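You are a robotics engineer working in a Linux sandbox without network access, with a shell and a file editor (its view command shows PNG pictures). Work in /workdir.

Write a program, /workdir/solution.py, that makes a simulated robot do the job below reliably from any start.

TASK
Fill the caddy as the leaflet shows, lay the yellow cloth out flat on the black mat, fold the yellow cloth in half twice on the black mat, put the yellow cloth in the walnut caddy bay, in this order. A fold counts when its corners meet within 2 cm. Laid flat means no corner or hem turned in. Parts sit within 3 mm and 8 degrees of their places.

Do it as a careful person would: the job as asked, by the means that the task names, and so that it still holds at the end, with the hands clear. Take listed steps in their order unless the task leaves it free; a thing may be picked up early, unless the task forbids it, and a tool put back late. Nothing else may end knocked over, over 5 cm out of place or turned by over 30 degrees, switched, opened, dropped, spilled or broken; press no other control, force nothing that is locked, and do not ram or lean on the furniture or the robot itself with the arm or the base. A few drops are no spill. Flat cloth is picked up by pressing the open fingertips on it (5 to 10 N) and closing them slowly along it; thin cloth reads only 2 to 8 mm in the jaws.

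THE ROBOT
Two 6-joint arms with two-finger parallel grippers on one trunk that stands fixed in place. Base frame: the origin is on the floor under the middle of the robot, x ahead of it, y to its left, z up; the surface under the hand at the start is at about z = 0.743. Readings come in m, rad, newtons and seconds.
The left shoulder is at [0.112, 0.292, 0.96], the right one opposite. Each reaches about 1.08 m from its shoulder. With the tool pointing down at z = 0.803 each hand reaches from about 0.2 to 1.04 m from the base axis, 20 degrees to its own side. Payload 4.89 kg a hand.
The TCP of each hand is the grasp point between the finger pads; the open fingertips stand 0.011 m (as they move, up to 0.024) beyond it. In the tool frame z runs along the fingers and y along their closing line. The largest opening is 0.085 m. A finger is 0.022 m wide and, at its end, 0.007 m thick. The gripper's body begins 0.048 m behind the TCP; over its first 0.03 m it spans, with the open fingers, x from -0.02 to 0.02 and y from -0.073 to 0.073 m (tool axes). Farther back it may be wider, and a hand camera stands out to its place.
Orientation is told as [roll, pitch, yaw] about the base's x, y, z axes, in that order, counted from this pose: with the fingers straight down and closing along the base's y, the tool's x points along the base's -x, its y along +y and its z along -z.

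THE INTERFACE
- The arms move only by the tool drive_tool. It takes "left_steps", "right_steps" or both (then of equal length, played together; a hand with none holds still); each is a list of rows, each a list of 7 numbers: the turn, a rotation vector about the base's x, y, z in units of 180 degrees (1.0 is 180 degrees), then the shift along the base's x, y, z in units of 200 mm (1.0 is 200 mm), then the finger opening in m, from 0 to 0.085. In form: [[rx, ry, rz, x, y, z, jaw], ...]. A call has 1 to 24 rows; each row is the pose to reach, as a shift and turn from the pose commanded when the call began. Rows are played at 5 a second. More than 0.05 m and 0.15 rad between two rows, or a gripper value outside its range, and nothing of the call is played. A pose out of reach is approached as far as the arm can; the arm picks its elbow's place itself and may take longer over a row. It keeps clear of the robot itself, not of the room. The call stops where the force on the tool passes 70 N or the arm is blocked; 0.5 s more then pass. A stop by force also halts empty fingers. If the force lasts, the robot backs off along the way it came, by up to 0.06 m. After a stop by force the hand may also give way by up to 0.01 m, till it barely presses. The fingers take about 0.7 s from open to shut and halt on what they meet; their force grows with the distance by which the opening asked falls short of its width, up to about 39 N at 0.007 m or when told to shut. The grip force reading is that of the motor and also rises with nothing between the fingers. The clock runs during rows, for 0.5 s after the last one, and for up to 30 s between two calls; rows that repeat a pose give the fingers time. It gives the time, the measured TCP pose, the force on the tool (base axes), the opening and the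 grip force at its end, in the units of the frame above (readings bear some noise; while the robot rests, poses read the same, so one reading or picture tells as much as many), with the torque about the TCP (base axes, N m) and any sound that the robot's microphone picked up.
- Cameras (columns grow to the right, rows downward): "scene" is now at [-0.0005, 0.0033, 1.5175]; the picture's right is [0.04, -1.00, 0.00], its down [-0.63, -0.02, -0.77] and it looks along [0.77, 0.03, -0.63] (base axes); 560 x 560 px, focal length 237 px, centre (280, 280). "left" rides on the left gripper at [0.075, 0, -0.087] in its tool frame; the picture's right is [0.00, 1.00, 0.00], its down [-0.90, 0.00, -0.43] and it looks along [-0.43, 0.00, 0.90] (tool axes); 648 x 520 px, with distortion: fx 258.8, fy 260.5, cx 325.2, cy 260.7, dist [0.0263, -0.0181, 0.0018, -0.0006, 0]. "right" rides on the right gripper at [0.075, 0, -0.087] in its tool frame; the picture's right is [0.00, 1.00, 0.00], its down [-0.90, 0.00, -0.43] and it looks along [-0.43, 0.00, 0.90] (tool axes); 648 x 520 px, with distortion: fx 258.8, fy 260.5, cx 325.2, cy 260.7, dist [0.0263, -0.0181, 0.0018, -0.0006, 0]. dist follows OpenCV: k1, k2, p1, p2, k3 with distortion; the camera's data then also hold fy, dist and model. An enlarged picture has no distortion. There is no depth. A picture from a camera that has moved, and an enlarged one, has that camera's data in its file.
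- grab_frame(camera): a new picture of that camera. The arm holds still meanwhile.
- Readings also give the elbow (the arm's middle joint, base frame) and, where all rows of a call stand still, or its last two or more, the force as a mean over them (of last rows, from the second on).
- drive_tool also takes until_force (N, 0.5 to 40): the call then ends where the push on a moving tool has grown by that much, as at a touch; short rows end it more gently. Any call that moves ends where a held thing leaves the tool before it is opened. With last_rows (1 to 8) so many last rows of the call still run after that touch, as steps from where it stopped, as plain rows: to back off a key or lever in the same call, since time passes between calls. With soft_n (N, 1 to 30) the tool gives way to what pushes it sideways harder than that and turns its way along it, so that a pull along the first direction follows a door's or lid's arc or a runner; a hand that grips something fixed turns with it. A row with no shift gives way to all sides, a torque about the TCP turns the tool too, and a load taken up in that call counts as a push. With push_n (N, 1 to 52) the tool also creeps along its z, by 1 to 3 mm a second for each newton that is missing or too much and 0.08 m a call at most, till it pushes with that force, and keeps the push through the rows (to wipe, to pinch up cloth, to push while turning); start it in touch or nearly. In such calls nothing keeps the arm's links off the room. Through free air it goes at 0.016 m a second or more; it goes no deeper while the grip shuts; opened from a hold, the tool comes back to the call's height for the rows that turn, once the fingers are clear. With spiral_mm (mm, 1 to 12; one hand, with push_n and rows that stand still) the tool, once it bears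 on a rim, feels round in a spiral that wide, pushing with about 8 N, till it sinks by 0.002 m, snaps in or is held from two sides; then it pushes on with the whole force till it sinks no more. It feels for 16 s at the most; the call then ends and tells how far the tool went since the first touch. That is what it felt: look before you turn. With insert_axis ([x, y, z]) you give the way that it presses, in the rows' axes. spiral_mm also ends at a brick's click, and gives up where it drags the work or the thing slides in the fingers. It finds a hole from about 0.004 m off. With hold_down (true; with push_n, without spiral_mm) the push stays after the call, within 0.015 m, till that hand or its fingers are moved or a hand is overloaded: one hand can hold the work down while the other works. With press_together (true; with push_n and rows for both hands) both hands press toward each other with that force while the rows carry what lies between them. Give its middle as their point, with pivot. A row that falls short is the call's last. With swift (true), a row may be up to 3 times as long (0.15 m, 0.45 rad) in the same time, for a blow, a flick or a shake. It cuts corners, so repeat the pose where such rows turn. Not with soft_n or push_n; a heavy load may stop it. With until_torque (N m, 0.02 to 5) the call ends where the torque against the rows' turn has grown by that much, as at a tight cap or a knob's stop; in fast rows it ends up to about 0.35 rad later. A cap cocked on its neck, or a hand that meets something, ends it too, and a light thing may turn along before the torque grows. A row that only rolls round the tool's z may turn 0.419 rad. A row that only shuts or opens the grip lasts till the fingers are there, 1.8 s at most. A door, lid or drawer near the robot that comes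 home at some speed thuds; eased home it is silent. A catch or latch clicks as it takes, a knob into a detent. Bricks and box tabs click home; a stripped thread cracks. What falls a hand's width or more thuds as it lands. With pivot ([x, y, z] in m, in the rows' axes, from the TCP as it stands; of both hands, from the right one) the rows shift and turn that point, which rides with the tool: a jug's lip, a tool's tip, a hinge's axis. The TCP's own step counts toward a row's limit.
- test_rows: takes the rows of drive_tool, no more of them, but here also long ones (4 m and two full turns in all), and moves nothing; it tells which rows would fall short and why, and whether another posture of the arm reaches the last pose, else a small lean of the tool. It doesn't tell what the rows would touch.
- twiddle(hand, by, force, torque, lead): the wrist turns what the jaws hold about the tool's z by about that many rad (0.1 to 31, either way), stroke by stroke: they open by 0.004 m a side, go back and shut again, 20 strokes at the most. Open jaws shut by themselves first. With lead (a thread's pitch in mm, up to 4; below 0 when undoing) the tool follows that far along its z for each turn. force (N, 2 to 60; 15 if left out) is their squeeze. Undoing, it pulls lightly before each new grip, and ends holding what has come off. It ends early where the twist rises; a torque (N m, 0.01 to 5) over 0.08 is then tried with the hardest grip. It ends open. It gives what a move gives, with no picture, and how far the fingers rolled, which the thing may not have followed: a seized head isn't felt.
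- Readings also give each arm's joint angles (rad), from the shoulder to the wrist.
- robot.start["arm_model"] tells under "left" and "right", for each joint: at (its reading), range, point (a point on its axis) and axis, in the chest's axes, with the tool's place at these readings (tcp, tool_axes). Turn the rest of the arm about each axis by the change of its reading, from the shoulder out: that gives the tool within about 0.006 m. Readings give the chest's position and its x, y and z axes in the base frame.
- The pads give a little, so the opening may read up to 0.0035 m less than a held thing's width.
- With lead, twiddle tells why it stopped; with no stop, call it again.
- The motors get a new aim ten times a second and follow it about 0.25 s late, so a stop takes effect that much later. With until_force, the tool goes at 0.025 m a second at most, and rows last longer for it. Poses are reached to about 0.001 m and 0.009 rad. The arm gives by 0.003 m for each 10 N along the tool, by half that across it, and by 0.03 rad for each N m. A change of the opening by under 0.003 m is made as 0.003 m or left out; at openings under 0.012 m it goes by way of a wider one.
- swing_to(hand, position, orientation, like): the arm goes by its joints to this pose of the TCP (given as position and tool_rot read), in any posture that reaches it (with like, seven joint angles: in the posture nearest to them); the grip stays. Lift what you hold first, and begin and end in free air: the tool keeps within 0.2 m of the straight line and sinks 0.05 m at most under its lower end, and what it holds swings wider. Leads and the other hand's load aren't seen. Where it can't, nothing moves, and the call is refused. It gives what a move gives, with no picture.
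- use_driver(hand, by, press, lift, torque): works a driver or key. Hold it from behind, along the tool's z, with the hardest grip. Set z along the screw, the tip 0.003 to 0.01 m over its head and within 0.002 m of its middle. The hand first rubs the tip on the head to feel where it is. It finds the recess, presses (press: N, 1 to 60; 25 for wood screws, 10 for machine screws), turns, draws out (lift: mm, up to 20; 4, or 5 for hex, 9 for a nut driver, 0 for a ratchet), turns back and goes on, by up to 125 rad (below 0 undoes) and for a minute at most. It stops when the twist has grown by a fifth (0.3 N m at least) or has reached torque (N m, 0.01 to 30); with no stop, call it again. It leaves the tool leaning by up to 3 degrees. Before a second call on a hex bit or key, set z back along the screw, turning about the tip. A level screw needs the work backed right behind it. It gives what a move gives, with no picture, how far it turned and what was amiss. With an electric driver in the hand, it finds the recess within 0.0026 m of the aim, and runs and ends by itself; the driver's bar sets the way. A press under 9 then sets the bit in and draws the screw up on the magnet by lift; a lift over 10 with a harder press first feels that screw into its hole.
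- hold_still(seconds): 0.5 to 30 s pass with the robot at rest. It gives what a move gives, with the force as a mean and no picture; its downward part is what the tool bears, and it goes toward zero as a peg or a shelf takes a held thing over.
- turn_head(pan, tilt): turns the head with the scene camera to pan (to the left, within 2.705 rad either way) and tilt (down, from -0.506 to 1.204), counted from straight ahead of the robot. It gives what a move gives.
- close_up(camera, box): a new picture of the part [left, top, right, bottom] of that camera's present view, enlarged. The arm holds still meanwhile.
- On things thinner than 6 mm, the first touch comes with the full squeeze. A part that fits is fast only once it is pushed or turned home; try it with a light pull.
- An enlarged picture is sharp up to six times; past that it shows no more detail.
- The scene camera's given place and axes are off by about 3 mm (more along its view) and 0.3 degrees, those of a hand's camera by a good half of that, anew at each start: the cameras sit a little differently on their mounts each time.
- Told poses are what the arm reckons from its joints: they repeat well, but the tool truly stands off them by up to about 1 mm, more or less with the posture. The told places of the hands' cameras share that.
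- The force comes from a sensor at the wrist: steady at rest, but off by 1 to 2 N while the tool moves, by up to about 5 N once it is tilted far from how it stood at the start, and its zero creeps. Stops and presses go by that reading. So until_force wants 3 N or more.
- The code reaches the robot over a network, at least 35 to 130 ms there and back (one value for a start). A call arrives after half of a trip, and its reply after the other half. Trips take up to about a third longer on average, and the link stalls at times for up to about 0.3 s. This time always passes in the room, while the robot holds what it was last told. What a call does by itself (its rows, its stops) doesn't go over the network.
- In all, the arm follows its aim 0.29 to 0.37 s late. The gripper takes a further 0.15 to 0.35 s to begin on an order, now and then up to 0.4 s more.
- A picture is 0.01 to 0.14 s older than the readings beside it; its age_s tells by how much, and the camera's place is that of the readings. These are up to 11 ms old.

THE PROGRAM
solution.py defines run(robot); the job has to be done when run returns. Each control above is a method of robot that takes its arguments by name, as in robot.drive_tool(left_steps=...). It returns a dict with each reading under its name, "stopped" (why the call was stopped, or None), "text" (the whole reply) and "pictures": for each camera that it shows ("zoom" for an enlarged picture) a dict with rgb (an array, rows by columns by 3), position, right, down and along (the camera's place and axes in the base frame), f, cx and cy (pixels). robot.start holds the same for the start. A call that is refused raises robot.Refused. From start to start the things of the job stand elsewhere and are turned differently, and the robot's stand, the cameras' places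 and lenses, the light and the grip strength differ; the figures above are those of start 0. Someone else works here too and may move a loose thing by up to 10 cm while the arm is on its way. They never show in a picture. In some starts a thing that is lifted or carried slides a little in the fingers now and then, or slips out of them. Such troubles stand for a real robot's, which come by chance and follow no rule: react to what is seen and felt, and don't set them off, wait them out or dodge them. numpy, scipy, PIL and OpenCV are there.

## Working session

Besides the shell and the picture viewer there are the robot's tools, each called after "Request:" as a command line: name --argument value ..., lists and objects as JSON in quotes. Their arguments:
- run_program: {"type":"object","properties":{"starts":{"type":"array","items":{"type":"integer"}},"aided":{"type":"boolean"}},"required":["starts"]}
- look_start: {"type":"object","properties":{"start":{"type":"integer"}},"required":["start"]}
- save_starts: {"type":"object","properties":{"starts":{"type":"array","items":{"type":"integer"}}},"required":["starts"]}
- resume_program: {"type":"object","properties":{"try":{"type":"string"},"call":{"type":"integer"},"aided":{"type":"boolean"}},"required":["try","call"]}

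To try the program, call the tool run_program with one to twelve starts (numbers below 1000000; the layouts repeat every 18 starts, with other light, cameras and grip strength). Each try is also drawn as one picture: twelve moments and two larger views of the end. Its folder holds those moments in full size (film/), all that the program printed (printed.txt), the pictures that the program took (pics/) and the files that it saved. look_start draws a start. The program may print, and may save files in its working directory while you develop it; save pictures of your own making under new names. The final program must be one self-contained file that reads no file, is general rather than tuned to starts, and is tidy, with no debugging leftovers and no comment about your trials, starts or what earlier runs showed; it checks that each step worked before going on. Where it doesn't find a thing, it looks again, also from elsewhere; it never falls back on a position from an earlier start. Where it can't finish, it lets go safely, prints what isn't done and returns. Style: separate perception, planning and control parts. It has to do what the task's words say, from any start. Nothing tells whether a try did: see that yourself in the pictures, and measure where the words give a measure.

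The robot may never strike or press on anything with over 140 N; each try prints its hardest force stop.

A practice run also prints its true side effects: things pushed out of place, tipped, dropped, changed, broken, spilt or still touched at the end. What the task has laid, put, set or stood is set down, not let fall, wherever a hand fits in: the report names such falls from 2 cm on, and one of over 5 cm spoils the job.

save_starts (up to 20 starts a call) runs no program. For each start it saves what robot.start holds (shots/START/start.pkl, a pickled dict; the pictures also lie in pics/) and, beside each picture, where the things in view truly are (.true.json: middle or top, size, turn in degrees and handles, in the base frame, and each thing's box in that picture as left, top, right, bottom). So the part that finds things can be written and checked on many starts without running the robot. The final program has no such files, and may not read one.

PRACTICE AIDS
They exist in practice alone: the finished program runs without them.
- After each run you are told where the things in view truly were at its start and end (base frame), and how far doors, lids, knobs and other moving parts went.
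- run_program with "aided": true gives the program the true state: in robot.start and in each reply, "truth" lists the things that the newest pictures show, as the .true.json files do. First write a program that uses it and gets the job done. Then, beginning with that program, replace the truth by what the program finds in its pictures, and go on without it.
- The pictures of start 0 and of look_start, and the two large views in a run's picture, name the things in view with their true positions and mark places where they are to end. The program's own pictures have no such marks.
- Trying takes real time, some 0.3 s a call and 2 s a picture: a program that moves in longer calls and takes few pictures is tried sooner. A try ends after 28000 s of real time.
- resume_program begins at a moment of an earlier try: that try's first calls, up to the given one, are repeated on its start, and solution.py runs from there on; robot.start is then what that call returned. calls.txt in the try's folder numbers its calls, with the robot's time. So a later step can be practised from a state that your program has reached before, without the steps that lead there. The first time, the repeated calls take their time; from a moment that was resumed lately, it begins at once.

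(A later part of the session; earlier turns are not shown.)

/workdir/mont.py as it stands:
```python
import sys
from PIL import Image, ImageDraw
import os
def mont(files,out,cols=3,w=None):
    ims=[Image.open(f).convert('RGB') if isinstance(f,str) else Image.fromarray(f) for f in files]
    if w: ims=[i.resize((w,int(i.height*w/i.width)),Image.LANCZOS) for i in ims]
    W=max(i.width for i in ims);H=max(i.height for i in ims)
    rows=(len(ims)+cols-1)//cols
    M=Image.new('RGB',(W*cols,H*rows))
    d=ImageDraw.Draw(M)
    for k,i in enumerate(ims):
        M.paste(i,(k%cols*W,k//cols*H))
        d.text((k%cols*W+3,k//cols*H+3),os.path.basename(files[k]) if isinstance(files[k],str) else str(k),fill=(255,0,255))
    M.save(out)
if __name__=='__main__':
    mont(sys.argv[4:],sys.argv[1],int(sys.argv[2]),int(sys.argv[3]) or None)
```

```bash
cd /workdir; python3 mont.py /tmp/m.png 5 300 $(ls runs/072_start121/v0{12,13,14,15,16,17,18,19,20,21,22,23,24,25,26}.png); cat src/b9z_plan_cloth.py
```

```text
# =============================================================================
# Planning: pinching and carrying the cloth
# =============================================================================

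PINCH_JAW = 0.042
CREASE_JAW = 0.039  # leaves the cloth room for one buckle only, midway between the fingers
HEM_DEPTH = 0.0445
LAY_LEAN = 0.5
HANG_Z = MAT_Z + CLOTH_SIDE - 0.01
FINGER_WIDTH, FINGER_THICKNESS = 0.022, 0.007


@dataclass
class Pinch:
    """Where to pinch the cloth up: the jaws close along closing, and the corner's diagonal runs along inward."""
    spot: np.ndarray
    closing: np.ndarray
    inward: np.ndarray
    ground: float
    top: float
    flaw: float
    jaw: float = PINCH_JAW


def footprints(spot, closing, jaw, margin):
    """Points under each of the two fingertips."""
    offsets = [[side * depth * closing + width * across(closing)
                for depth in (jaw / 2, jaw / 2 + FINGER_THICKNESS + margin)
                for width in (-FINGER_WIDTH / 2 - margin, 0.0, FINGER_WIDTH / 2 + margin)] for side in (-1, 1)]
    return np.asarray(spot)[..., None, None, :] + np.array(offsets)


def pinches_at(corner, relief, jaw=PINCH_JAW):
    """Pinches across either edge of a corner or along its diagonal, as near its tip as both fingertips are on cloth."""
    spots = Grid.around(corner.tip, 0.06, 0.0015).points(0.0)[..., :2].reshape(-1, 2)
    pinches = []
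    for closing, penalty in ((across(corner.edges[0]), 0.0), (-across(corner.edges[1]), 0.0), (corner.inward, 1.0)):
        covered = relief.at(relief.mask, footprints(spots, closing, jaw, 0.0015)).min((1, 2)) > 0.5
        if covered.any():
            depth = np.where(covered, np.linalg.norm(spots - corner.tip - closing * jaw / 2, axis=1), np.inf)
            spot = spots[np.argmin(depth)]
            under = footprints(spot, closing, jaw, 0.0)
            heights, grounds = relief.at(relief.height, under), relief.at(relief.ground, under)
            flaw = penalty + depth.min() / 0.02 + heights.mean(1).max() / 0.015 + np.ptp(grounds) / 0.002
            pinches.append(Pinch(spot, closing, corner.inward, grounds.max(), heights.max(), corner.flaw + flaw, jaw))
    return pinches


def pinches_across(hem, relief):
    """A pinch across a hem near each of its ends, where the cloth lies low under both fingertips; or None."""
    pinches, jaw = [], CREASE_JAW
    for end, along in zip(hem.ends, (hem.along, -hem.along)):
        insets = np.arange(0.008, 0.08, 0.001)
        spots = end + np.outer(insets, along) + hem.inward * HEM_DEPTH
        covered = relief.at(relief.mask, footprints(spots, hem.inward, jaw, 0.003)).min((1, 2)) > 0.5
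        under = footprints(spots, hem.inward, jaw, 0.0)
        heights, grounds = relief.at(relief.height, under), relief.at(relief.ground, under)
        flaws = np.where(covered, insets / 0.015 + np.maximum(heights.mean(2).max(1) - 0.005, 0) / 0.004, np.inf)
        best = np.argmin(flaws)
        if not covered[best]:
            return None
        diagonal = unit(hem.inward + along)
        pinches.append(Pinch(spots[best], hem.inward, diagonal, grounds[best].max(), heights[best].max(), flaws[best], jaw))
    return pinches


def fingertip_pose(arm, spot, z, yaw, jaw):
    """The pose with both fingertips down at a spot, leaning about the closing line as far as the reach asks."""
    side = heading(yaw) * np.sign(heading(yaw) @ heading(arm.azimuth(at_height(spot, z))))
    for lean in np.arange(0.0, 0.65, 0.05):
        axes = tool_axes(yaw, side * lean)
        pose = Pose(at_height(spot, z + FINGER_WIDTH / 2 * np.sin(lean)) - axes[:, 2] * fingertip_reach(jaw), axes)
        if arm.spare(pose) > 0.004 and arm.spare(pose.raised(0.04)) > 0.002:
            return pose
    return None


@dataclass
class Hold:
    """A hand's hold on the cloth: its pose at the pinch, and its yaw less the bearing of the corner's diagonal."""
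    hand: str
    pinch: Pinch
    pose: Pose
    twist: float
    cost: float


@dataclass
class Lay:
    """A plan to lay the cloth by two holds, ahead (way +1) or back (-1); slack where it has to be stretched first."""
    holds: dict
    way: int
    slack: bool
    cost: float

    def yaws(self, span):
        """The hands' yaws with which the corners held trail as they would lie."""
        return {hand: trailing(hand, self.way, np.pi / 4 if span < CLOTH_SIDE else 1.2) + hold.twist for hand, hold in self.holds.items()}


def holds_for(hand, arm, pinches, obstacles):
    """The ways in which a hand can make these pinches, the best first."""
    found = []
    for pinch, side in itertools.product(pinches, (-1, 1)):
        yaw = bearing(pinch.closing) + side * np.pi / 2
        pose = fingertip_pose(arm, pinch.spot, pinch.ground, yaw, pinch.jaw)
        if pose is not None and room(arm, hand_body(pinch.jaw), pose, obstacles) > 0.004:
            twist = yaw - bearing(pinch.inward)
            camera_inward = max(0.0, OUTWARD[hand] * np.sin(twist - OUTWARD[hand] * np.pi / 2))
            found.append(Hold(hand, pinch, pose, twist, pinch.flaw + 3 * strain(arm, pose) + 0.5 * camera_inward))
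    return sorted(found, key=lambda hold: hold.cost)


def trailing(hand, way, spread=np.pi / 4):
    """The bearing of a held corner's diagonal while the cloth is laid toward way (+1: ahead, -1: back) by both hands."""
    return bearing([-way * np.cos(spread), -OUTWARD[hand] * np.sin(spread)])


def pair_poses(arms, centre, line, span, z, yaws, lean=0.0):
    """Both hands a span apart with their fingertips at height z; line is the bearing from the right to the left one."""
    ahead = -across(heading(line))
    return {hand: over_fingertips(arms[hand], at_height(np.asarray(centre[:2]) + heading(line) * OUTWARD[hand] * span / 2, z),
                                  yaws[hand], ahead * lean) for hand in HANDS}


def over_fingertips(arm, tips, yaw, lean=(0.0, 0.0)):
    """The pose with the shut fingertips at this point, leaning away from the shoulder no more than the reach asks."""
    outward = heading(arm.azimuth(tips))
    frames = (tool_axes(yaw, lean + outward * extra) for extra in np.arange(0.0, 1.2, 0.04))
    poses = [Pose(tips - axes[:, 2] * fingertip_reach(0.0), axes) for axes in frames]
    return next((pose for pose in poses if arm.spare(pose) > 0.006), max(poses, key=arm.spare))


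def fingertips(pose):
    return pose.to_base([0.0, 0.0, fingertip_reach(0.0)])


@dataclass
class Step:
    """Hands that pass through their poses together. Jaws open at once and shut on the way; holding hands must end with cloth."""
    ways: dict
    jaws: dict = field(default_factory=dict)
    speed: float = 0.1
    settle: int = 0
    holding: tuple = ()


def stages_of(steps):
    """The {hand: (pose, jaw)} that steps pass through."""
    poses, jaws, stages = {}, dict.fromkeys(HANDS, 0.0), []
    for step in steps:
        jaws |= step.jaws
        for stage in zip(*step.ways.values()):
            poses |= zip(step.ways, stage)
            stages.append({hand: (poses[hand], jaws[hand]) for hand in HANDS})
    return stages


def laying(arms, mat, span, yaws, way, lean):
    """Draws the cloth that hangs from both hands down over the mat, so that it ends in one pleat along the edge held."""
    def ways(width, *stages):
        path = [pair_poses(arms, mat.to_base([way * x, max(0.0, span / 2 - 0.16), 0.0]), np.pi / 2, width, MAT_Z + z, yaws,
                           way * lean * share) for x, z, share in stages]
        return {hand: [poses[hand] for poses in path] for hand in HANDS}

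    return [Step(ways(span, (-0.17, 0.27, 0.0)), speed=0.15, settle=3, holding=HANDS),
            Step(ways(span + 0.003, (-0.15, 0.23, 0.0), (-0.035, 0.125, 0.4), (0.078, 0.055, 1.0)), speed=0.12, settle=1, holding=HANDS),
            Step(ways(span + 0.003, (0.074, 0.028, 1.0), (0.06, 0.01, 1.0)), speed=0.06, settle=1)]


def plan_laying(arms, start, plan, span, mat, obstacles):
    """The steps that lay the cloth from these poses, with the hands turned to suit it as far as they have room; or None."""
    present = {hand: yaw_and_lean(start[hand].axes)[0] for hand in HANDS}
    for yaws, lean in itertools.product((plan.yaws(span), present), (LAY_LEAN, 0.0)):
        steps = laying(arms, mat, span, yaws, plan.way, lean)
        if path_is_clear(arms, [start] + [{hand: stage[hand][0] for hand in HANDS} for stage in stages_of(steps)], obstacles):
            return steps
    return None


def raising_path(arms, poses, centre, z):
    """Brings two hands from these poses up and side by side, without pulling the cloth between them."""
    left, right = (fingertips(poses[hand])[:2] for hand in HANDS)
    line, span = bearing(left - right), dist(left, right)
    yaws = {hand: arms[hand].angles(poses[hand])[0] for hand in HANDS}
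    swing = wrap(np.pi / 2 - line)
    return [pair_poses(arms, (left + right) / 2 * (1 - share) + centre[:2] * share, line + swing * share, span - 0.003,
                       MAT_Z + 0.06 + (z - MAT_Z - 0.06) * height, {hand: yaws[hand] + swing * share for hand in HANDS})
            for share, height in ((0.0, 0.0), (0.15, 0.35), (0.4, 0.65), (0.7, 0.9), (1.0, 1.0))]


def path_is_clear(arms, path, obstacles):
    """Whether both hands can follow a path of pose pairs, clear of the things and each other, and without unwinding."""
    for before, poses in zip(path[:1] + path, path):
        if capsule_gap(*(arms[hand].capsules(poses[hand], 0.0) for hand in HANDS)) < ARM_GAP + 0.004:
            return False
        for hand, arm in arms.items():
            unwinds = abs(arm.angles(poses[hand])[0] - arm.angles(before[hand])[0]) > np.pi
            if unwinds or room(arm, hand_body(0.0), poses[hand], obstacles) < 0.004:
                return False
    return True


def first_clear(arms, plans, mat, obstacles):
    """The cheapest of these lays for which both hands have room all the way; or None."""
    for plan in sorted(plans, key=lambda plan: plan.cost)[:60]:
        poses = {hand: hold.pose for hand, hold in plan.holds.items()}
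        if capsule_gap(*(arms[hand].capsules(hold.pose, hold.pinch.jaw) for hand, hold in plan.holds.items())) > ARM_GAP + 0.004:
            path = [poses, *raising_path(arms, poses, mat.p, HANG_Z), pair_poses(arms, mat.p, np.pi / 2, 0.24, HANG_Z, plan.yaws(0.24))]
            if path_is_clear(arms, path, obstacles):
                return plan
    return None


def plan_corner_lay(arms, options, is_open, mat, obstacles):
    """The best lay by two of the holds in {hand: [Hold]}; or None."""
    plans = []
    for left, right, way in itertools.product(options[LEFT], options[RIGHT], (-1, 1)):
        line = fingertips(left.pose)[:2] - fingertips(right.pose)[:2]
        span, swing = np.linalg.norm(line), wrap(np.pi / 2 - bearing(line))
        if span < 0.1 or abs(swing) > 1.9:
            continue
        turns = [wrap(trailing(hold.hand, way) + hold.twist - yaw_and_lean(hold.pose.axes)[0] - swing) for hold in (left, right)]
        cost = left.cost + right.cost + 0.8 * abs(swing) + 1.2 * np.abs(turns).sum() + 60 * max(0.0, span - 0.27)
        if is_open:
            cost += 30 * max(0.0, 0.22 - span) + 1.5 * sum(abs(hold.pinch.closing @ unit(line)) for hold in (left, right))
        plans.append(Lay({LEFT: left, RIGHT: right}, way, True, cost))
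    return first_clear(arms, plans, mat, obstacles)


def plan_hem_lay(arms, relief, doubt, mat, obstacles):
    """The best lay by the ends of a hem, rather not the one that faces along doubt; or None."""
    plans = []
    for hem, way in itertools.product(find_hems(relief), (-1, 1)):
        pinches = pinches_across(hem, relief)
        swing = wrap(bearing([-way, 0.0]) - bearing(hem.inward))
        if pinches is None or abs(swing) > 1.9:
            continue
        holds = {}
        for hand, pinch in zip(HANDS, pinches[::-way]):
            yaw = -OUTWARD[hand] * np.pi / 2 - swing
            pose = fingertip_pose(arms[hand], pinch.spot, pinch.ground, yaw, pinch.jaw)
            if pose is not None and room(arms[hand], hand_body(pinch.jaw), pose, obstacles) > 0.004:
                cost = pinch.flaw + 2 * np.hypot(*yaw_and_lean(pose.axes)[1])
                holds[hand] = Hold(hand, pinch, pose, yaw - bearing(pinch.inward), cost)
        if len(holds) == 2 and dist(*(pinch.spot for pinch in pinches)) > 0.14:
            cost = sum(hold.cost for hold in holds.values()) + abs(CLOTH_SIDE - hem.length) / 0.007 + 4 * max(0.0, 1 - hem.share)
            cost += 0.6 * abs(swing) + 2 * max(0.0, -hem.inward @ doubt)
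            plans.append(Lay(holds, way, hem.length < CLOTH_SIDE - 0.02, cost))
    return first_clear(arms, plans, mat, obstacles)


def plan_opening(arms, relief, anchor, doubt, mat, obstacles):
    """The next step toward an open cloth: a lay, or else None and the single holds that could draw it out.

    anchor is a hold that a hand has already, if any.
    """
    is_open = anchor is None and relief.share > 0.42
    by_hem = plan_hem_lay(arms, relief, doubt, mat, obstacles) if is_open else None
    if by_hem and by_hem.cost < 8.0:
        return by_hem, []
    corners = [corner for corner in find_corners(relief) if anchor is None or dist(corner.tip, anchor.pose.p[:2]) > 0.15]
    pinches = [pinch for corner in corners[:5] for pinch in pinches_at(corner, relief)]
    singles = {hand: holds_for(hand, arms[hand], pinches, obstacles) for hand in HANDS if anchor is None or hand != anchor.hand}
    options = {hand: [hold for hold in found if hold.pinch.flaw < (10.0 if is_open else 6.5 if anchor else 5.0)]
               for hand, found in singles.items()}
    if anchor is not None:
        options[anchor.hand] = [anchor] if anchor.pinch.flaw < 5.0 else []
    plan = plan_corner_lay(arms, options, is_open, mat, obstacles) or by_hem
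    return plan, sorted(itertools.chain(*singles.values()), key=lambda hold: hold.cost)


@dataclass
class Press:
    """Shut fingertips pressed on the cloth at a pose, over cloth this high, and drawn along by a shift.

    The part of the shift that tautens the cloth comes first.
    """
    pose: Pose
    top: float
    shift: np.ndarray
    tautening: np.ndarray
    cost: float


def press_at(arm, obstacles, point, top, shift, tautening=(0.0, 0.0)):
    """The best way for a hand to press at a point under cloth this high, and to draw it by a shift; or None."""
    presses, shift = [], at_height(shift, 0.0)
    for yaw in bearing(shift) + np.arange(4) * np.pi / 2:
        ends = [fingertip_pose(arm, (point + share * shift)[:2], point[2], yaw, 0.0) for share in (0, 1)]
        if all(ends):
            share = int(strain(arm, ends[1]) > strain(arm, ends[0]))
            pose = ends[share].shifted(-share * shift)
            if all(room(arm, hand_body(0.0), pose.shifted(shift * k), obstacles) > 0.004 for k in (0, 1)):
                facing = abs(np.cos(yaw - bearing(shift))) + 0.3 * np.sin(yaw) * np.sign(arm.base[1])
                presses.append(Press(pose, top, shift, at_height(tautening, 0.0), 3 * strain(arm, pose) + 0.3 * facing))
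    return min(presses, key=lambda press: press.cost, default=None)


def press_near(arm, relief, obstacles, point, shift, tautening=(0.0, 0.0)):
    """The best way for a hand to press on the cloth just inside its edge near a point, and draw it by a shift; or None."""
    spots, way = Grid.around(point, 0.045, 0.002).points(0.0)[..., :2].reshape(-1, 2), unit(shift)
    under = footprints(spots, way, 0.0, 0.001)
    bites = relief.at(relief.mask, spots[:, None] + np.outer(np.arange(0.001, 0.06, 0.002), way)).sum(1) * 0.002
    tops = relief.at(cv2.dilate(relief.height, disc(2)), under).max((1, 2))
    costs = np.abs(bites - 0.013) / 0.008 + np.linalg.norm(spots - point, axis=1) / 0.02 + tops / 0.012
    costs[relief.at(relief.mask, under).min((1, 2)) < 0.5] = np.inf
    best = np.argmin(costs)
    foot = at_height(spots[best], relief.at(relief.ground, spots[best]))
    press = press_at(arm, obstacles, foot, tops[best], shift, tautening) if np.isfinite(costs[best]) else None
    return press and replace(press, cost=press.cost + costs[best])


def plan_presses(arms, relief, choices, obstacles):
    """The best way for both hands to make one of these choices, each a cost and two (point, shift) pairs; or None."""
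    plans = []
    for (cost, *jobs), hands in itertools.product(choices, (HANDS, HANDS[::-1])):
        presses = {hand: press_near(arms[hand], relief, obstacles, *job) for hand, job in zip(hands, jobs)}
        if all(presses.values()) and all(
                capsule_gap(*(arms[hand].capsules(press.pose.shifted(press.shift * share), 0.0) for hand, press in presses.items())) > 0.02
                for share in (0, 1)):
            plans.append((cost + sum(press.cost for press in presses.values()), presses))
    return min(plans, key=lambda plan: plan[0], default=(0, None))[1]


def plan_stroke(arms, relief, square, obstacles):
    """Presses that draw out the side of the cloth that falls shortest, or one place of it against a hold."""
    side = np.argmax(np.sort(square.gaps, axis=1)[:, 14:].mean(1))
    ends, outward = [side, (side + 1) % 4], square.outward(side)
    lacks = square.corners - square.tips
    middle = square.gaps[side, 10:31].max()
    if min(lacks[ends] @ outward) > 0.015:
        jobs = []
        for k, sideways in zip(ends, (-across(outward), across(outward))):
            tautening = sideways * (max(0.0, lacks[k] @ sideways) + 0.004)
            shift = outward * (lacks[k] @ outward + 0.012) + tautening + 0.003 * sideways
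            jobs.append((square.tips[k] - 0.024 * sideways, shift, tautening))
        presses = plan_presses(arms, relief, [(0.0, *jobs)], obstacles)
        if presses:
            return presses
    worst = np.argmax(np.linalg.norm(lacks, axis=1))
    point, lack = square.tips[worst], lacks[worst]
    if middle > np.linalg.norm(lack):
        goal = np.linspace(*square.corners[ends], 41)[10 + np.argmax(square.gaps[side, 10:31])]
        point, lack = goal - outward * middle, outward * middle
    holds = (square.tips + np.roll(square.tips, 1, 0)) / 2
    choices = [(8 * (1 + unit(hold - point) @ unit(lack)), (point, lack + 0.006 * unit(lack)), (hold, 0.001 * unit(hold - point)))
               for hold in (*square.tips, *holds) if unit(hold - point) @ unit(lack) < -0.5 and dist(hold, point) > 0.18]
    return plan_presses(arms, relief, choices, obstacles)


def plan_centring(arms, relief, square, mat, obstacles):
    """Presses that draw the flat cloth to the middle of the mat by its two leading corners."""
    shift = mat.p[:2] - square.pose.p[:2]
    choices = [(-8 * square.outward(side) @ unit(shift), *((square.tips[k], shift) for k in (side, (side + 1) % 4)))
               for side in range(4) if square.outward(side) @ unit(shift) > 0.3]
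    return plan_presses(arms, relief, choices, obstacles)
```

View /tmp/m.png

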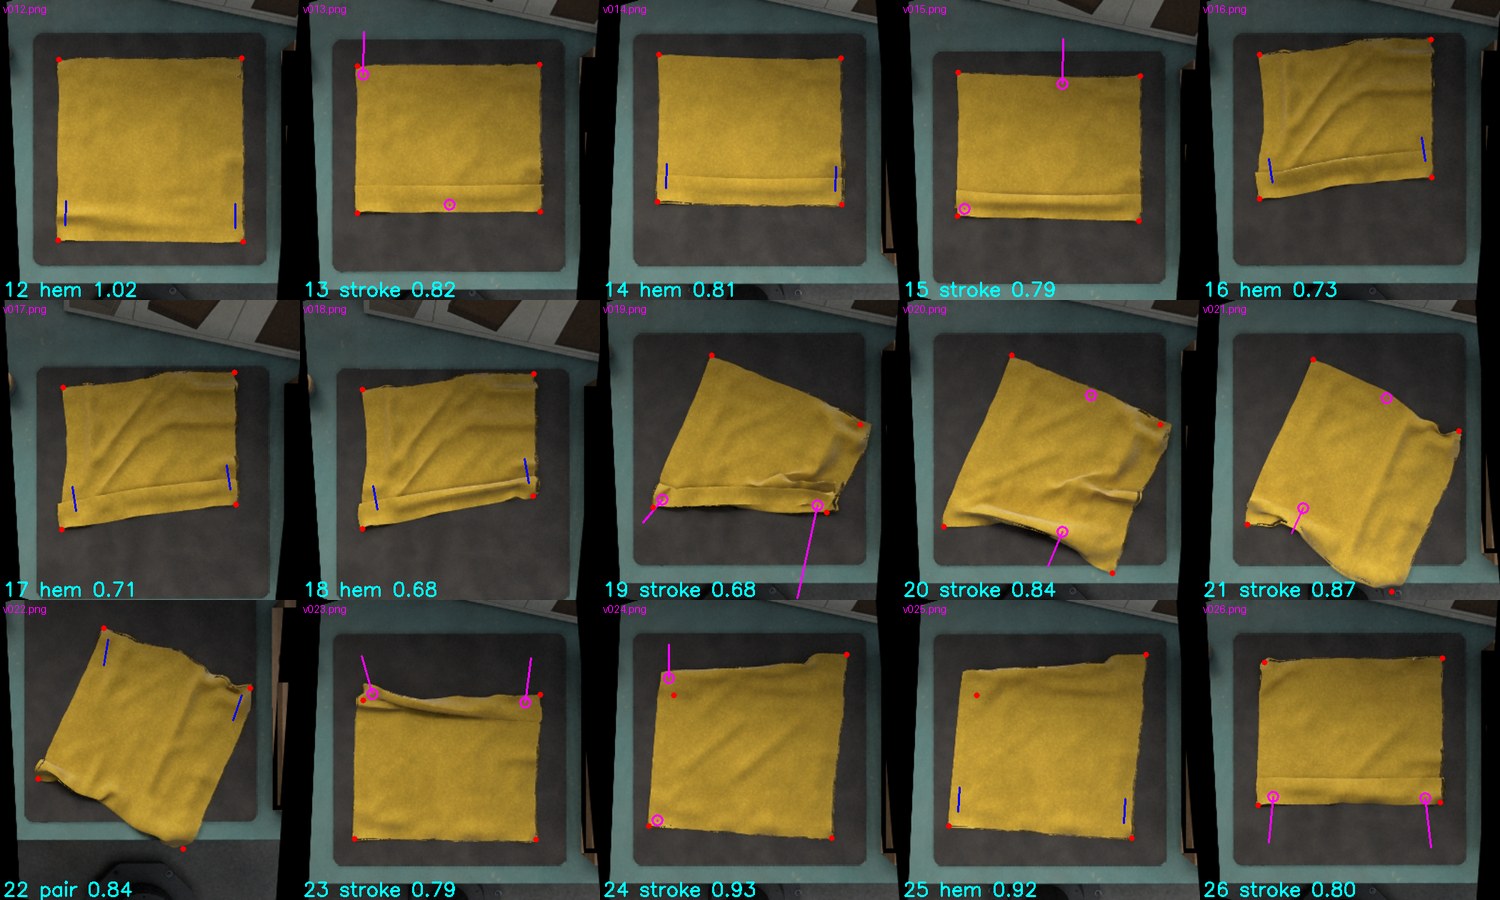

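```bash
cd /workdir; cat src/b4_cloth.py; grep ">>" runs/072_start121/log.txt | grep -v "leg\|variant" | sed -n '28,48p' | cut -c1-200
```

```text
# =============================================================================
# Perception: the cloth
# =============================================================================

def cloth_mask(view, palest=-0.42):
    """Where a picture shows the yellow cloth."""
    red, blue, _ = colours(view)
    mask = ((blue < palest) & (red > 0.03) & (red < 0.1 - 0.28 * blue) & (red < 0.33)).astype(np.uint8)
    return cv2.morphologyEx(mask, cv2.MORPH_CLOSE, np.ones((5, 5), np.uint8))


def mottle(light, inside, finest):
    """The fine pattern of a picture at even contrast, in the part that counts."""
    def blur(image, sigma):
        return cv2.GaussianBlur(image * inside, (0, 0), sigma) / (cv2.GaussianBlur(inside, (0, 0), sigma) + 1e-4)

    detail = blur(light, finest) - blur(light, 3.5 * finest)
    return inside * detail / np.sqrt(blur(detail ** 2, 4.3 * finest) + 1e-5)


def weave(view):
    """The cloth's mottle, the part of the picture where it counts, and the cloth's mask."""
    mask = cloth_mask(view) * (1 if view.hidden is None else 1 - view.hidden)
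    inside = cv2.erode(mask, np.ones((5, 5), np.uint8)).astype(np.float32)
    return np.dstack([mottle(view.shades[..., :2].mean(2), inside, 0.85), inside, mask.astype(np.float32)])


def largest_patch(mask):
    count, labels, stats, _ = cv2.connectedComponentsWithStats(mask.astype(np.uint8))
    return labels == (1 + np.argmax(stats[1:, cv2.CC_STAT_AREA]) if count > 1 else -1)


def disc(radius):
    return cv2.getStructuringElement(cv2.MORPH_ELLIPSE, (2 * radius + 1,) * 2)


class Relief:
    """The cloth from above, matched between two pictures: where it lies, and how high above the ground."""

    def __init__(self, views, bench, centre, half):
        self.views, self.grid = views, Grid.around(centre, half, 0.0015)
        feet = self.grid.points(0.0)
        self.ground = ground_z(bench, feet[..., :2])
        levels = TABLE_Z + np.concatenate([np.arange(-0.001, 0.02, 0.001), np.arange(0.02, 0.075, 0.0018)])
        weaves = [weave(view) for view in views]
        scores = np.array([self._match(weaves, z) for z in levels])
        best = scores.max(0)
        sure = best > max(0.3, 0.55 * np.median(best[best > 0.3]) if best.max() > 0.3 else 0.0)
        self.mask = largest_patch(ndimage.binary_fill_holes(cv2.morphologyEx(
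            cv2.morphologyEx(sure.astype(np.uint8), cv2.MORPH_OPEN, disc(1)), cv2.MORPH_CLOSE, disc(4))))
        nearest = ndimage.distance_transform_edt(~sure, return_distances=False, return_indices=True)
        top = ndimage.median_filter(levels[scores.argmax(0)][tuple(nearest)], 5)
        self.top = ndimage.gaussian_filter(top, 2)
        self.height = np.where(self.mask, top - self.ground, 0.0).astype(np.float32)
        self.seen = np.all([view.shows(view.project(self.grid.points(MAT_Z)), 3) for view in views], axis=0)
        contours, _ = cv2.findContours(self.mask.astype(np.uint8), cv2.RETR_EXTERNAL, cv2.CHAIN_APPROX_NONE)
        self.outline = even_loop(self.grid.to_xy(contours[0][:, 0]), 0.002) if contours else np.zeros((0, 2))

    def _match(self, weaves, z):
        coarse = Grid(self.grid.low, self.grid.low + self.grid.step * (np.array(self.grid.shape) + 8), self.grid.step * 8)
        cells = np.float32(np.indices(self.grid.shape)[::-1].transpose(1, 2, 0) / 8)
        first, second = (sample(image, cv2.remap(np.float32(view.project(coarse.points(z))), cells, None, cv2.INTER_LINEAR))
                         for view, image in zip(self.views, weaves))
        both = first[..., 1] * second[..., 1]
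        sums = cv2.GaussianBlur(np.dstack([first[..., 0] * second[..., 0], first[..., 0] ** 2 * both, second[..., 0] ** 2 * both]),
                                (0, 0), 3.0)
        likeness = sums[..., 0] / np.sqrt(sums[..., 1] * sums[..., 2] + 0.001)
        return np.where(np.minimum(first[..., 2], second[..., 2]) > 0.5, likeness, -1.0).astype(np.float32)

    @property
    def share(self):
        """The area covered, as a share of the whole cloth's."""
        return float(self.mask.sum()) * (self.grid.step / CLOTH_SIDE) ** 2

    @property
    def is_cut_off(self):
        return bool(np.any(self.mask & ~ndimage.binary_erosion(self.seen, iterations=3)))

    @property
    def middle(self):
        return self.grid.to_xy(ndimage.center_of_mass(self.mask)[::-1])

    def at(self, image, xy):
        return sample(image.astype(np.float32), self.grid.to_pixels(xy))

    def surface(self, xy):
        return self.at(self.top, xy)

    def heights(self, xy):
        """The cloth's heights at those of these places that it covers."""
        inside = self.at(self.mask, xy) > 0.99
        return self.at(self.height, xy)[inside] if inside.any() else np.zeros(1)


def even_loop(points, step):
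    """A closed line, smoothed and marked at even steps, running counterclockwise."""
    points = ndimage.gaussian_filter1d(points, 1.2, axis=0, mode="wrap")
    points = points if cv2.contourArea(np.float32(points), oriented=True) > 0 else points[::-1]
    loop = np.vstack([points, points[:1]])
    marks = np.concatenate([[0.0], np.cumsum(np.linalg.norm(np.diff(loop, axis=0), axis=1))])
    return np.column_stack([np.interp(np.arange(0, marks[-1], step), marks, column) for column in loop.T])


@dataclass
class Corner:
    """A point that sticks out of the cloth's outline, its two edges, and how unlike a free flat corner it is."""
    tip: np.ndarray
    edges: np.ndarray
    angle: float
    height: float
    flaw: float

    @property
    def inward(self):
        return unit(self.edges.sum(0))


def find_corners(relief):
    """The corners of the cloth's outline, the cleanest first."""
    outline, reach = relief.outline, 22
    if len(outline) < 4 * reach:
        return []
    sharpness = sum(np.sum((np.roll(outline, k, 0) + np.roll(outline, -k, 0) - 2 * outline) * inward_normals(outline), 1) / k
                    for k in (5, 10, 18))
    corners = []
    for index in np.flatnonzero((sharpness == ndimage.maximum_filter1d(sharpness, 21, mode="wrap")) & (sharpness > 0.003)):
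        tip = outline[index]
        sides = [outline[(index + way * np.arange(3, reach)) % len(outline)] for way in (1, -1)]
        edges = np.array([unit(side[-6:].mean(0) - side[:3].mean(0)) for side in sides])
        crooked = max(np.abs((side - side.mean(0)) @ across(edge)).max() for side, edge in zip(sides, edges))
        angle = (bearing(edges[1]) - bearing(edges[0])) % (2 * np.pi)
        steps = np.arange(0.003, 0.045, 0.003)
        wedge = tip + np.array([a * edges[0] + b * edges[1] for a in steps for b in steps if a + b < 0.055])
        if angle > 2.6 or relief.at(relief.seen, tip + np.array([heading(a) * 0.012 for a in range(6)])).min() < 0.5:
            continue
        heights = relief.heights(wedge)
        height = float(np.percentile(heights, 80))
        blunt = max(np.abs((tip - side.mean(0)) @ across(edge)) for side, edge in zip(sides, edges))
        flaw = abs(angle - np.pi / 2) / 0.4 + crooked / 0.004 + blunt / 0.006 + max(0.0, height - 0.003) / 0.006
        corners.append(Corner(tip, edges, float(angle), height, float(flaw)))
    return sorted(corners, key=lambda corner: corner.flaw)


def inward_normals(outline):
    tangents = np.roll(outline, -4, 0) - np.roll(outline, 4, 0)
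    return tangents[:, ::-1] * (-1, 1) / np.maximum(np.linalg.norm(tangents, axis=1, keepdims=True), 1e-9)


@dataclass
class Hem:
    """A straight stretch of the cloth's outline, with the cloth on its left."""
    ends: np.ndarray
    share: float

    @property
    def length(self):
        return dist(*self.ends)

    @property
    def along(self):
        return unit(self.ends[1] - self.ends[0])

    @property
    def inward(self):
        return across(self.along)


def find_hems(relief, shortest=0.19):
    """The long straight stretches that bound the cloth."""
    outline = relief.outline
    depths = outline @ heading(np.radians(np.arange(360)))
    weights = np.exp(-((depths.max(0) - depths) / 0.005) ** 2)
    support = weights.sum(0)
    hems = []
    for index in np.flatnonzero((support == ndimage.maximum_filter1d(support, 51, mode="wrap")) & (support > 25)):
        along = heading(np.radians(index + 90))
        near = outline[depths[:, index] > depths[:, index].max() - 0.009]
        line = np.average(outline, axis=0, weights=weights[:, index])
        stations = (near - line) @ along
        if np.ptp(stations) > shortest:
            hems.append(Hem(line + np.outer([stations.min(), stations.max()], along), len(near) * 0.002 / np.ptp(stations)))
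    return hems


@dataclass
class Square:
    """Where the cloth would lie if it were flat, the points of it nearest the four corners, and its gaps by side."""
    pose: Pose
    tips: np.ndarray
    gaps: np.ndarray

    @property
    def corners(self):
        return self.pose.to_base(corners_of((0, 0), (CLOTH_SIDE, CLOTH_SIDE), 0.0))[:, :2]

    def outward(self, side):
        return heading(bearing(self.pose.axes[:, 0]) + (side - 1) * np.pi / 2)


def fit_square(relief, doubt):
    """The square of the cloth's size that holds its outline and touches it along the greatest length.

    The edge that faces along the plane vector doubt counts for less.
    """
    outline = relief.outline
    weights = 1 - 0.6 * np.maximum(-inward_normals(outline) @ doubt, 0)
    rough = np.radians(cv2.minAreaRect(np.float32(outline))[2])
    fits = []
    for angle in rough + np.radians(np.arange(-12, 12.1, 0.5)):
        score, centre = 0.0, np.zeros(2)
        for axis in (heading(angle), heading(angle + np.pi / 2)):
            places = outline @ axis
            middles = (places.min() + places.max()) / 2 + np.arange(-0.07, 0.07, 0.0005)
            beyond = np.abs(places - middles[:, None]) - CLOTH_SIDE / 2
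            scores = np.sum(weights * np.exp(-(beyond / 0.003) ** 2) - 3 * (beyond > 0.005), axis=1)
            score, centre = score + scores.max(), centre + axis * middles[scores.argmax()]
        fits.append((score, level_pose(*centre, wrap(angle, np.pi / 2))))
    pose = max(fits, key=lambda fit: fit[0])[1]
    corners = pose.to_base(corners_of((0, 0), (CLOTH_SIDE, CLOTH_SIDE), 0.0))[:, :2]
    sides = np.linspace(corners, np.roll(corners, -1, 0), 41, axis=1)
    tips = outline[np.argmax(outline @ (corners - pose.p[:2]).T, axis=0)]
    return Square(pose, tips, spatial.cKDTree(outline).query(sides)[0])


def is_flat(square, relief):
    return relief.share > 0.99 and square.gaps[:, 0].max() < 0.008 and square.gaps.max() < 0.013


def is_on_mat(points, mat, overhang=0.002):
    return bool(np.all(np.abs(mat.to_local(np.insert(points, 2, 0.0, axis=1))[:, :2]) < MAT_SIDE / 2 + overhang))


def is_in_bay(points, caddy):
    return bool(np.all(np.abs(caddy.to_local(np.insert(points, 2, 0.0, axis=1))[:, :2] - BAY_CENTRE) < np.array(BAY_SIZE) / 2 + 0.012))


def corner_near(view, frame, expected, height=0.001):
    """The outline's corner near a point of a frame, from its two edges, which run along the axes this high over the mat."""
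    mask, signs, corner = cloth_mask(view, palest=-0.25).astype(np.float32), np.sign(expected), []
    for axis in range(2):
        depths, insets = np.meshgrid(np.arange(-0.04, 0.04, 0.00025), np.linspace(0.01, 0.04, 9))
        points = expected + signs * np.dstack([depths, -insets])[..., ::1 - 2 * axis]
        covered = sample(mask, view.project(frame.to_base(np.insert(points, 2, MAT_Z + height, axis=2))))
        corner.append(expected[axis] + signs[axis] * (np.median(covered.sum(1)) * 0.00025 - 0.04))
    return np.array(corner)


def flat_corners(relief, square):
    """The exact corners of the flat cloth, counterclockwise."""
    local = [np.mean([corner_near(view, square.pose, expected) for view in relief.views], axis=0)
             for expected in corners_of((0, 0), (CLOTH_SIDE, CLOTH_SIDE), 0.0)[:, :2]]
    return square.pose.to_base(np.insert(local, 2, 0.0, axis=1))[:, :2]


def weave_map(views, frame, centre, half, surface):
    """The cloth's mottle round a point of a frame, at a millimetre a pixel; surface gives the cloth's z at any places."""
    points = frame.to_base(Grid.around(centre, half, 0.001).points(0.0))
    points[..., 2] = surface(points[..., :2])
    maps = []
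    for view in views:
        pixels = view.project(points)
        inside = cv2.erode(np.float32(sample(np.float32(cloth_mask(view, palest=-0.25)), pixels) > 0.9), np.ones((3, 3)))
        light = cv2.GaussianBlur(view.shades[..., :2].mean(2), (0, 0), 0.35 * dist(pixels[0, 0], pixels[0, 1]))
        maps.append(mottle(sample(light, pixels), inside, 0.7))
    total = np.sum(maps, axis=0)
    return np.float32(total / np.sqrt(np.sum(total ** 2) / (np.count_nonzero(total) + 1) + 1e-6))


@dataclass
class Pattern:
    """The relief of the flat cloth, its corners and the way it faces: by their mottle the corners are known again."""
    relief: Relief
    corners: np.ndarray
    yaw: float = 0.0

    def turned(self, angle):
        return replace(self, yaw=self.yaw + angle)

    def corner_near(self, views, frame, expected, surface):
        """The corner of the topmost layer near a point of a frame, with whose axes it runs; or None.

        A square at the corner is matched together with a strip along either edge, since a wrinkle may cross the other.
        """
        signs = np.sign(expected)
        seen = weave_map(views, frame, expected - 0.045 * signs, 0.08, surface)
        corner = self.corners[np.argmax(self.corners @ turn_z(self.yaw)[:2, :2] @ signs)]
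        patches = [weave_map(self.relief.views, level_pose(*corner, self.yaw + skew), -0.045 * signs, 0.04, self.relief.surface)
                   for skew in np.linspace(-0.25, 0.25, 17)]
        depths = np.abs(Grid.around(-0.045 * signs, 0.04, 0.001).points(0.0)[..., :2])
        square, *strips = (np.all(depths < size, axis=2) for size in ((0.035, 0.035), (0.029, 0.075), (0.075, 0.029)))
        weights = [np.float32(square / square.sum() + strip / strip.sum()) / 2 for strip in strips]
        scores = np.max([cv2.matchTemplate(seen, patch * weight, cv2.TM_CCORR) for patch in patches for weight in weights], axis=0)
        note('match', score=round(float(scores.max()), 2))
        return expected + np.argwhere(scores == scores.max())[0] * 0.001 - 0.04 if scores.max() > 0.33 else None


@dataclass
class Stack:
    """The box round the folded cloth, the share of it that is covered and the ground's z under it.

    In the box's frame: outer is the open corner of all layers together, tips are the points of the outline that stick
    out the most on either side of it, and top is the corner of the topmost layer, if it is known.
    """
    pose: Pose
    size: np.ndarray
    fill: float
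    ground: float
    outer: np.ndarray
    tips: np.ndarray
    top: np.ndarray

    @property
    def corners(self):
        return self.pose.to_base(corners_of((0, 0), self.size, 0.0))[:, :2]

    @property
    def is_a_quarter(self):
        return bool(np.all(np.abs(self.size - CLOTH_SIDE / 2) < 0.016)) and self.fill > 0.9

    @property
    def spread(self):
        return np.inf if self.top is None else spatial.distance.pdist([self.top, self.outer, *self.tips]).max()


def measure_stack(relief, pattern):
    """The stack whose open corners lie ahead on the left; pattern is that of its topmost layer."""
    yaw = wrap(np.radians(cv2.minAreaRect(np.float32(relief.outline))[2]), np.pi / 2)
    local = relief.outline @ turn_z(yaw)[:2, :2]
    low, high = np.percentile(local, (3, 97), axis=0)
    pose, size = level_pose(*turn_z(yaw)[:2, :2] @ (low + high) / 2, yaw), high - low
    near_corner = pose.to_base([*size / 2 - 0.02, 0.0])
    ground = float(relief.at(relief.ground, near_corner))
    outer = np.mean([corner_near(view, pose, size / 2, ground + 0.004 - MAT_Z) for view in relief.views], axis=0)
    outline = local - (low + high) / 2
    tips = outline[np.argmax(outline @ [[1.0, 0.5], [0.5, 1.0]], axis=0)]
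    top = pattern.corner_near(relief.views, pose, size / 2, relief.surface)
    note('stack', top=top is not None and (top * 1000).round().tolist(), outer=(outer * 1000).round(), tips=(tips * 1000).round().tolist(),
         true=[(pose.to_local(c)[:2] * 1000).round().tolist() for c in SPY[0].things.get('yellow cloth', {}).get('own_corners', [])])
    return Stack(pose, size, relief.share * CLOTH_SIDE ** 2 / np.prod(size), ground, outer, tips, top)
>> pinch {'w': [('left', 0.0019, np.float64(2.3), np.float64(0.9)), ('right', 0.0019, np.float64(2.7), np.float64(1.1))]}
>> stretched {'span': 0.269, 'w': [0.0019, 0.0019], 'way': -1, 'steps': True}
>> 13 stroke 0.82 [] {'gaps': [58, 60, 60, 2]}  @ 190
>> 14 hem 0.81 [] {'cost': np.float64(3.6)}  @ 207
>> pinch {'w': [('left', 0.0, np.float64(3.2), np.float64(1.3)), ('right', 0.0, np.float64(3.4), np.float64(1.6))]}
>> 15 stroke 0.79 [] {'gaps': [63, 65, 62, 3]}  @ 218
>> 16 hem 0.73 [] {'cost': np.float64(4.5)}  @ 232
>> pinch {'w': [('left', 0.0, np.float64(2.9), np.float64(1.9)), ('right', 0.0, np.float64(3.1), np.float64(0.8))]}
>> 17 hem 0.71 [] {'cost': np.float64(4.4)}  @ 244
>> pinch {'w': [('left', 0.0, np.float64(3.3), np.float64(1.8)), ('right', 0.0077, np.float64(3.8), np.float64(1.4))]}
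>> 18 hem 0.68 [] {'cost': np.float64(5.3)}  @ 255
>> pinch {'w': [('left', 0.0016, np.float64(3.0), np.float64(2.2)), ('right', 0.0019, np.float64(3.5), np.float64(2.3))]}
>> stretched {'span': 0.244, 'w': [0.0013, 0.0019], 'way': -1, 'steps': True}
>> 19 stroke 0.68 [] {'gaps': [131, 19, 33, 131]}  @ 270
>> 20 stroke 0.84 [] {'gaps': [38, 20, 4, 53]}  @ 290
>> 21 stroke 0.87 [] {'gaps': [33, 33, 13, 37]}  @ 303
>> 22 pair 0.84 [] {'cost': np.float64(10.3)}  @ 320
>> pinch {'w': [('left', 0.0024, np.float64(2.7), np.float64(3.1)), ('right', 0.0019, np.float64(3.1), np.float64(5.7))]}
>> stretched {'span': 0.255, 'w': [0.0024, 0.0019], 'way': 1, 'steps': True}
>> 23 stroke 0.79 [] {'gaps': [57, 73, 49, 4]}  @ 338
>> 24 stroke 0.93 [] {'gaps': [3, 46, 46, 4]}  @ 353
```

```bash
cd /workdir; ls runs | tail -40 | tr '\n' ' '; for r in runs/06[4-9]_* runs/07[01]_*; do grep -H ">> corner\|>> stack\|>> halved" $r/log.txt | sed 's/runs\///; s/\/log.txt:>>//; s/\.0//g; s/array//g' | cut -c1-230; done | tail -70
```

```text
055_start0 056_start0 057_start0 058_start0 059_start0 060_start0 061_start0 062_start0 063_start10 063_start13 063_start17 063_start2 063_start8 063_start9 064_start0 065_start1 065_start11 065_start17 065_start5 065_start7 065_start9 066_start0 067_start0 068_start0 069_start1 069_start11 069_start17 069_start7 069_start8 069_start9 070_start20 070_start22 070_start26 070_start27 071_start111 071_start116 071_start117 071_start121 072_start116 072_start121 065_start5 halved {'outer': [[134, 148], [133, -151]], 'tops': [[132, 148], [125, -150]], 'true': [[134, -151], [135, 146], [131, 146], [132, -147]], '@': 270}
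065_start5 corner {'at': ([135., 141.]), 'true': [[126, 50], [136, 139], [132, 137], [124, 51]]} @ 286
065_start5 stack {'tops': [[76, 62], [75, 62]], 'outer': ([76., 75.]), 'h': 006, 'true': [[72, 66], [78, 68], [74, 66], [68, 75]]}
065_start5 stack {'tops': [], 'outer': ([75., 76.]), 'h': 008, 'true': [[57, 55], [75, 69], [72, 68], [65, 75]]}
069_start1 halved {'outer': [[134, 150], [137, -149]], 'tops': [[140, 150], [137, -148]], 'true': [[129, 151], [133, 148], [129, -147], [125, -139]], '@': 232}
069_start1 corner {'at': ([136., 143.]), 'true': [[130, 142], [135, 141], [124, 52], [120, 53]]} @ 248
069_start1 stack {'top': [72, 64], 'outer': ([76., 73.]), 'true': [[68, 73], [74, 72], [68, 68], [62, 70]]}
069_start1 stack {'top': [70, 55], 'outer': ([78., 73.]), 'true': [[74, 73], [78, 72], [68, 60], [57, 70]]}
069_start1 stack {'top': [70, 55], 'outer': ([78., 73.]), 'true': [[75, 73], [78, 72], [68, 60], [58, 70]]}
069_start1 stack {'top': [70, 59], 'outer': ([75., 69.]), 'true': [[71, 63], [74, 62], [69, 63], [58, 66]]}
069_start11 halved {'outer': [[137, 150], [132, -148]], 'tops': [[133, 148], [130, -152]], 'true': [[131, -145], [133, -149], [134, 149], [129, 144]], '@': 206}
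069_start11 corner {'at': ([134., 146.]), 'true': [[130, 52], [-4, -1], [134, 146], [129, 142]]} @ 222
069_start11 stack {'top': False, 'outer': ([75., 77.]), 'true': [[65, 71], [-66, -60], [74, 78], [70, 73]]}
069_start11 stack {'top': False, 'outer': ([76., 79.]), 'true': [[71, 76], [-66, -57], [70, 73], [74, 75]]}
069_start11 stack {'top': False, 'outer': ([80., 77.]), 'true': [[78, 72], [-70, -49], [66, 64], [70, 67]]}
069_start11 stack {'top': False, 'outer': ([83., 75.]), 'true': [[82, 71], [-69, -45], [61, 58], [66, 60]]}
069_start17 halved {'outer': [[133, 150], [134, -151]], 'tops': [[130, 150], [132, -150]], 'true': [[130, -151], [133, 144], [133, 151], [133, -147]], '@': 186}
069_start17 corner {'at': ([137., 143.]), 'true': [[117, 52], [136, 135], [136, 143], [124, 51]]} @ 202
069_start17 stack {'top': [71, 62], 'outer': ([76., 75.]), 'true': [[61, 74], [73, 65], [73, 72], [69, 61]]}
069_start17 stack {'top': [71, 56], 'outer': ([77., 73.]), 'true': [[66, 71], [74, 67], [72, 72], [70, 56]]}
069_start17 stack {'top': [70, 57], 'outer': ([76., 73.]), 'true': [[66, 71], [74, 67], [73, 73], [70, 57]]}
069_start17 stack {'top': [71, 60], 'outer': ([75., 74.]), 'true': [[66, 74], [74, 68], [72, 73], [69, 60]]}
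069_start7 halved {'outer': [[134, 149], [131, -149]], 'tops': [[133, 148], [132, -148]], 'true': [[134, 147], [133, -150], [128, -149], [133, 144]], '@': 160}
069_start7 corner {'at': ([135., 143.]), 'true': [[134, 143], [136, 50], [131, 51], [132, 140]]} @ 176
069_start7 stack {'top': [78, 65], 'outer': ([77., 74.]), 'true': [[69, 75], [75, 68], [70, 72], [68, 73]]}
069_start7 stack {'top': [77, 55], 'outer': ([76., 72.]), 'true': [[73, 73], [75, 60], [70, 72], [72, 71]]}
069_start7 stack {'top': [76, 55], 'outer': ([76., 73.]), 'true': [[74, 73], [74, 60], [71, 71], [72, 72]]}
069_start7 stack {'top': [78, 51], 'outer': ([75., 73.]), 'true': [[74, 74], [77, 55], [71, 71], [72, 72]]}
069_start7 stack {'top': [76, 56], 'outer': ([76., 69.]), 'true': [[74, 64], [75, 60], [73, 64], [73, 64]]}
069_start9 halved {'outer': [[134, 149], [133, -146]], 'tops': [[132, 152], [132, -144]], 'true': [[129, 141], [133, 147], [133, -144], [132, -147]], '@': 96}
069_start9 corner {'at': ([134., 144.]), 'true': [[130, 134], [132, 142], [126, 52], [124, 52]]} @ 112
069_start9 stack {'top': [72, 71], 'outer': ([75., 75.]), 'true': [[73, 63], [73, 69], [72, 64], [68, 76]]}
069_start9 stack {'top': [82, 58], 'outer': ([82., 73.]), 'true': [[65, 65], [63, 72], [83, 50], [67, 70]]}
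071_start111 halved {'outer': [[133, 151], [132, -147]], 'tops': [[132, 150], [136, -150]], 'true': [[131, -147], [133, -146], [132, 151], [129, 147]], '@': 777}
071_start111 corner {'at': ([133., 146.]), 'true': [[126, 53], [129, 52], [133, 146], [129, 142]]} @ 793
071_start111 stack {'top': [73, 72], 'outer': ([75., 78.]), 'tips': [[73, 68], [62, 76]], 'true': [[64, 75], [72, 64], [75, 69], [70, 65]]}
071_start111 stack {'top': [68, 68], 'outer': ([78., 77.]), 'tips': [[76, 66], [63, 76]], 'true': [[65, 74], [67, 62], [78, 67], [74, 67]]}
071_start111 stack {'top': False, 'outer': ([73., 52.]), 'tips': [[103, 49], [101, 50]], 'true': [[43, 77], [48, 64], [51, 67], [51, 68]]}
071_start111 halved {'outer': [[136, 147], [137, -149]], 'tops': [[137, 148], [132, -156]], 'true': [[132, -150], [133, 147], [130, 145], [132, -146]], '@': 933}
071_start111 corner {'at': ([137., 141.]), 'true': [[121, 48], [137, 140], [134, 137], [123, 49]]} @ 949
071_start111 stack {'top': [78, 62], 'outer': ([77., 74.]), 'tips': [[76, 62], [67, 74]], 'true': [[75, 59], [77, 62], [75, 60], [70, 74]]}
071_start111 stack {'top': [75, 68], 'outer': ([78., 74.]), 'tips': [[77, 59], [67, 76]], 'true': [[72, 65], [78, 60], [76, 58], [70, 74]]}
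071_start111 stack {'top': [75, 70], 'outer': ([78., 74.]), 'tips': [[77, 59], [66, 75]], 'true': [[72, 67], [78, 60], [76, 58], [69, 74]]}
071_start111 stack {'top': [76, 70], 'outer': ([77., 74.]), 'tips': [[76, 59], [66, 76]], 'true': [[73, 65], [78, 60], [77, 58], [69, 74]]}
071_start111 halved {'outer': [[133, 153], [140, -147]], 'tops': [[134, 154], [143, -146]], 'true': [[134, 148], [132, 152], [129, -140], [115, -140]], '@': 1184}
071_start111 corner {'at': ([136., 146.]), 'true': [[135, 144], [136, 142], [118, 53], [121, 53]]} @ 1200
071_start111 stack {'top': [66, 69], 'outer': ([76., 76.]), 'tips': [[75, 66], [73, 69]], 'true': [[74, 68], [76, 66], [57, 74], [65, 62]]}
071_start111 stack {'top': [72, 63], 'outer': ([74., 76.]), 'tips': [[75, 70], [72, 73]], 'true': [[72, 73], [75, 70], [59, 73], [69, 55]]}
071_start111 stack {'top': [73, 61], 'outer': ([86., 70.]), 'tips': [[74, 67], [71, 70]], 'true': [[72, 67], [75, 66], [59, 67], [71, 51]]}
071_start111 stack {'top': [73, 60], 'outer': ([84., 70.]), 'tips': [[74, 68], [71, 71]], 'true': [[72, 67], [75, 66], [59, 67], [70, 51]]}
071_start111 stack {'top': [74, 56], 'outer': ([84., 70.]), 'tips': [[75, 68], [74, 69]], 'true': [[72, 67], [75, 65], [60, 67], [70, 51]]}
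071_start116 halved {'outer': [[135, 150], [133, -151]], 'tops': [[135, 152], [135, -150]], 'true': [[128, -148], [132, -149], [130, 147], [131, 146]], '@': 744}
071_start116 corner {'at': ([133., 144.]), 'true': [[126, 51], [129, 51], [131, 142], [132, 138]]} @ 760
071_start116 stack {'top': [75, 70], 'outer': ([76., 75.]), 'tips': [[73, 66], [63, 76]], 'true': [[65, 73], [71, 66], [75, 69], [75, 66]]}
071_start116 stack {'top': [72, 59], 'outer': ([77., 74.]), 'tips': [[76, 70], [74, 71]], 'true': [[66, 73], [68, 58], [76, 71], [76, 69]]}
```

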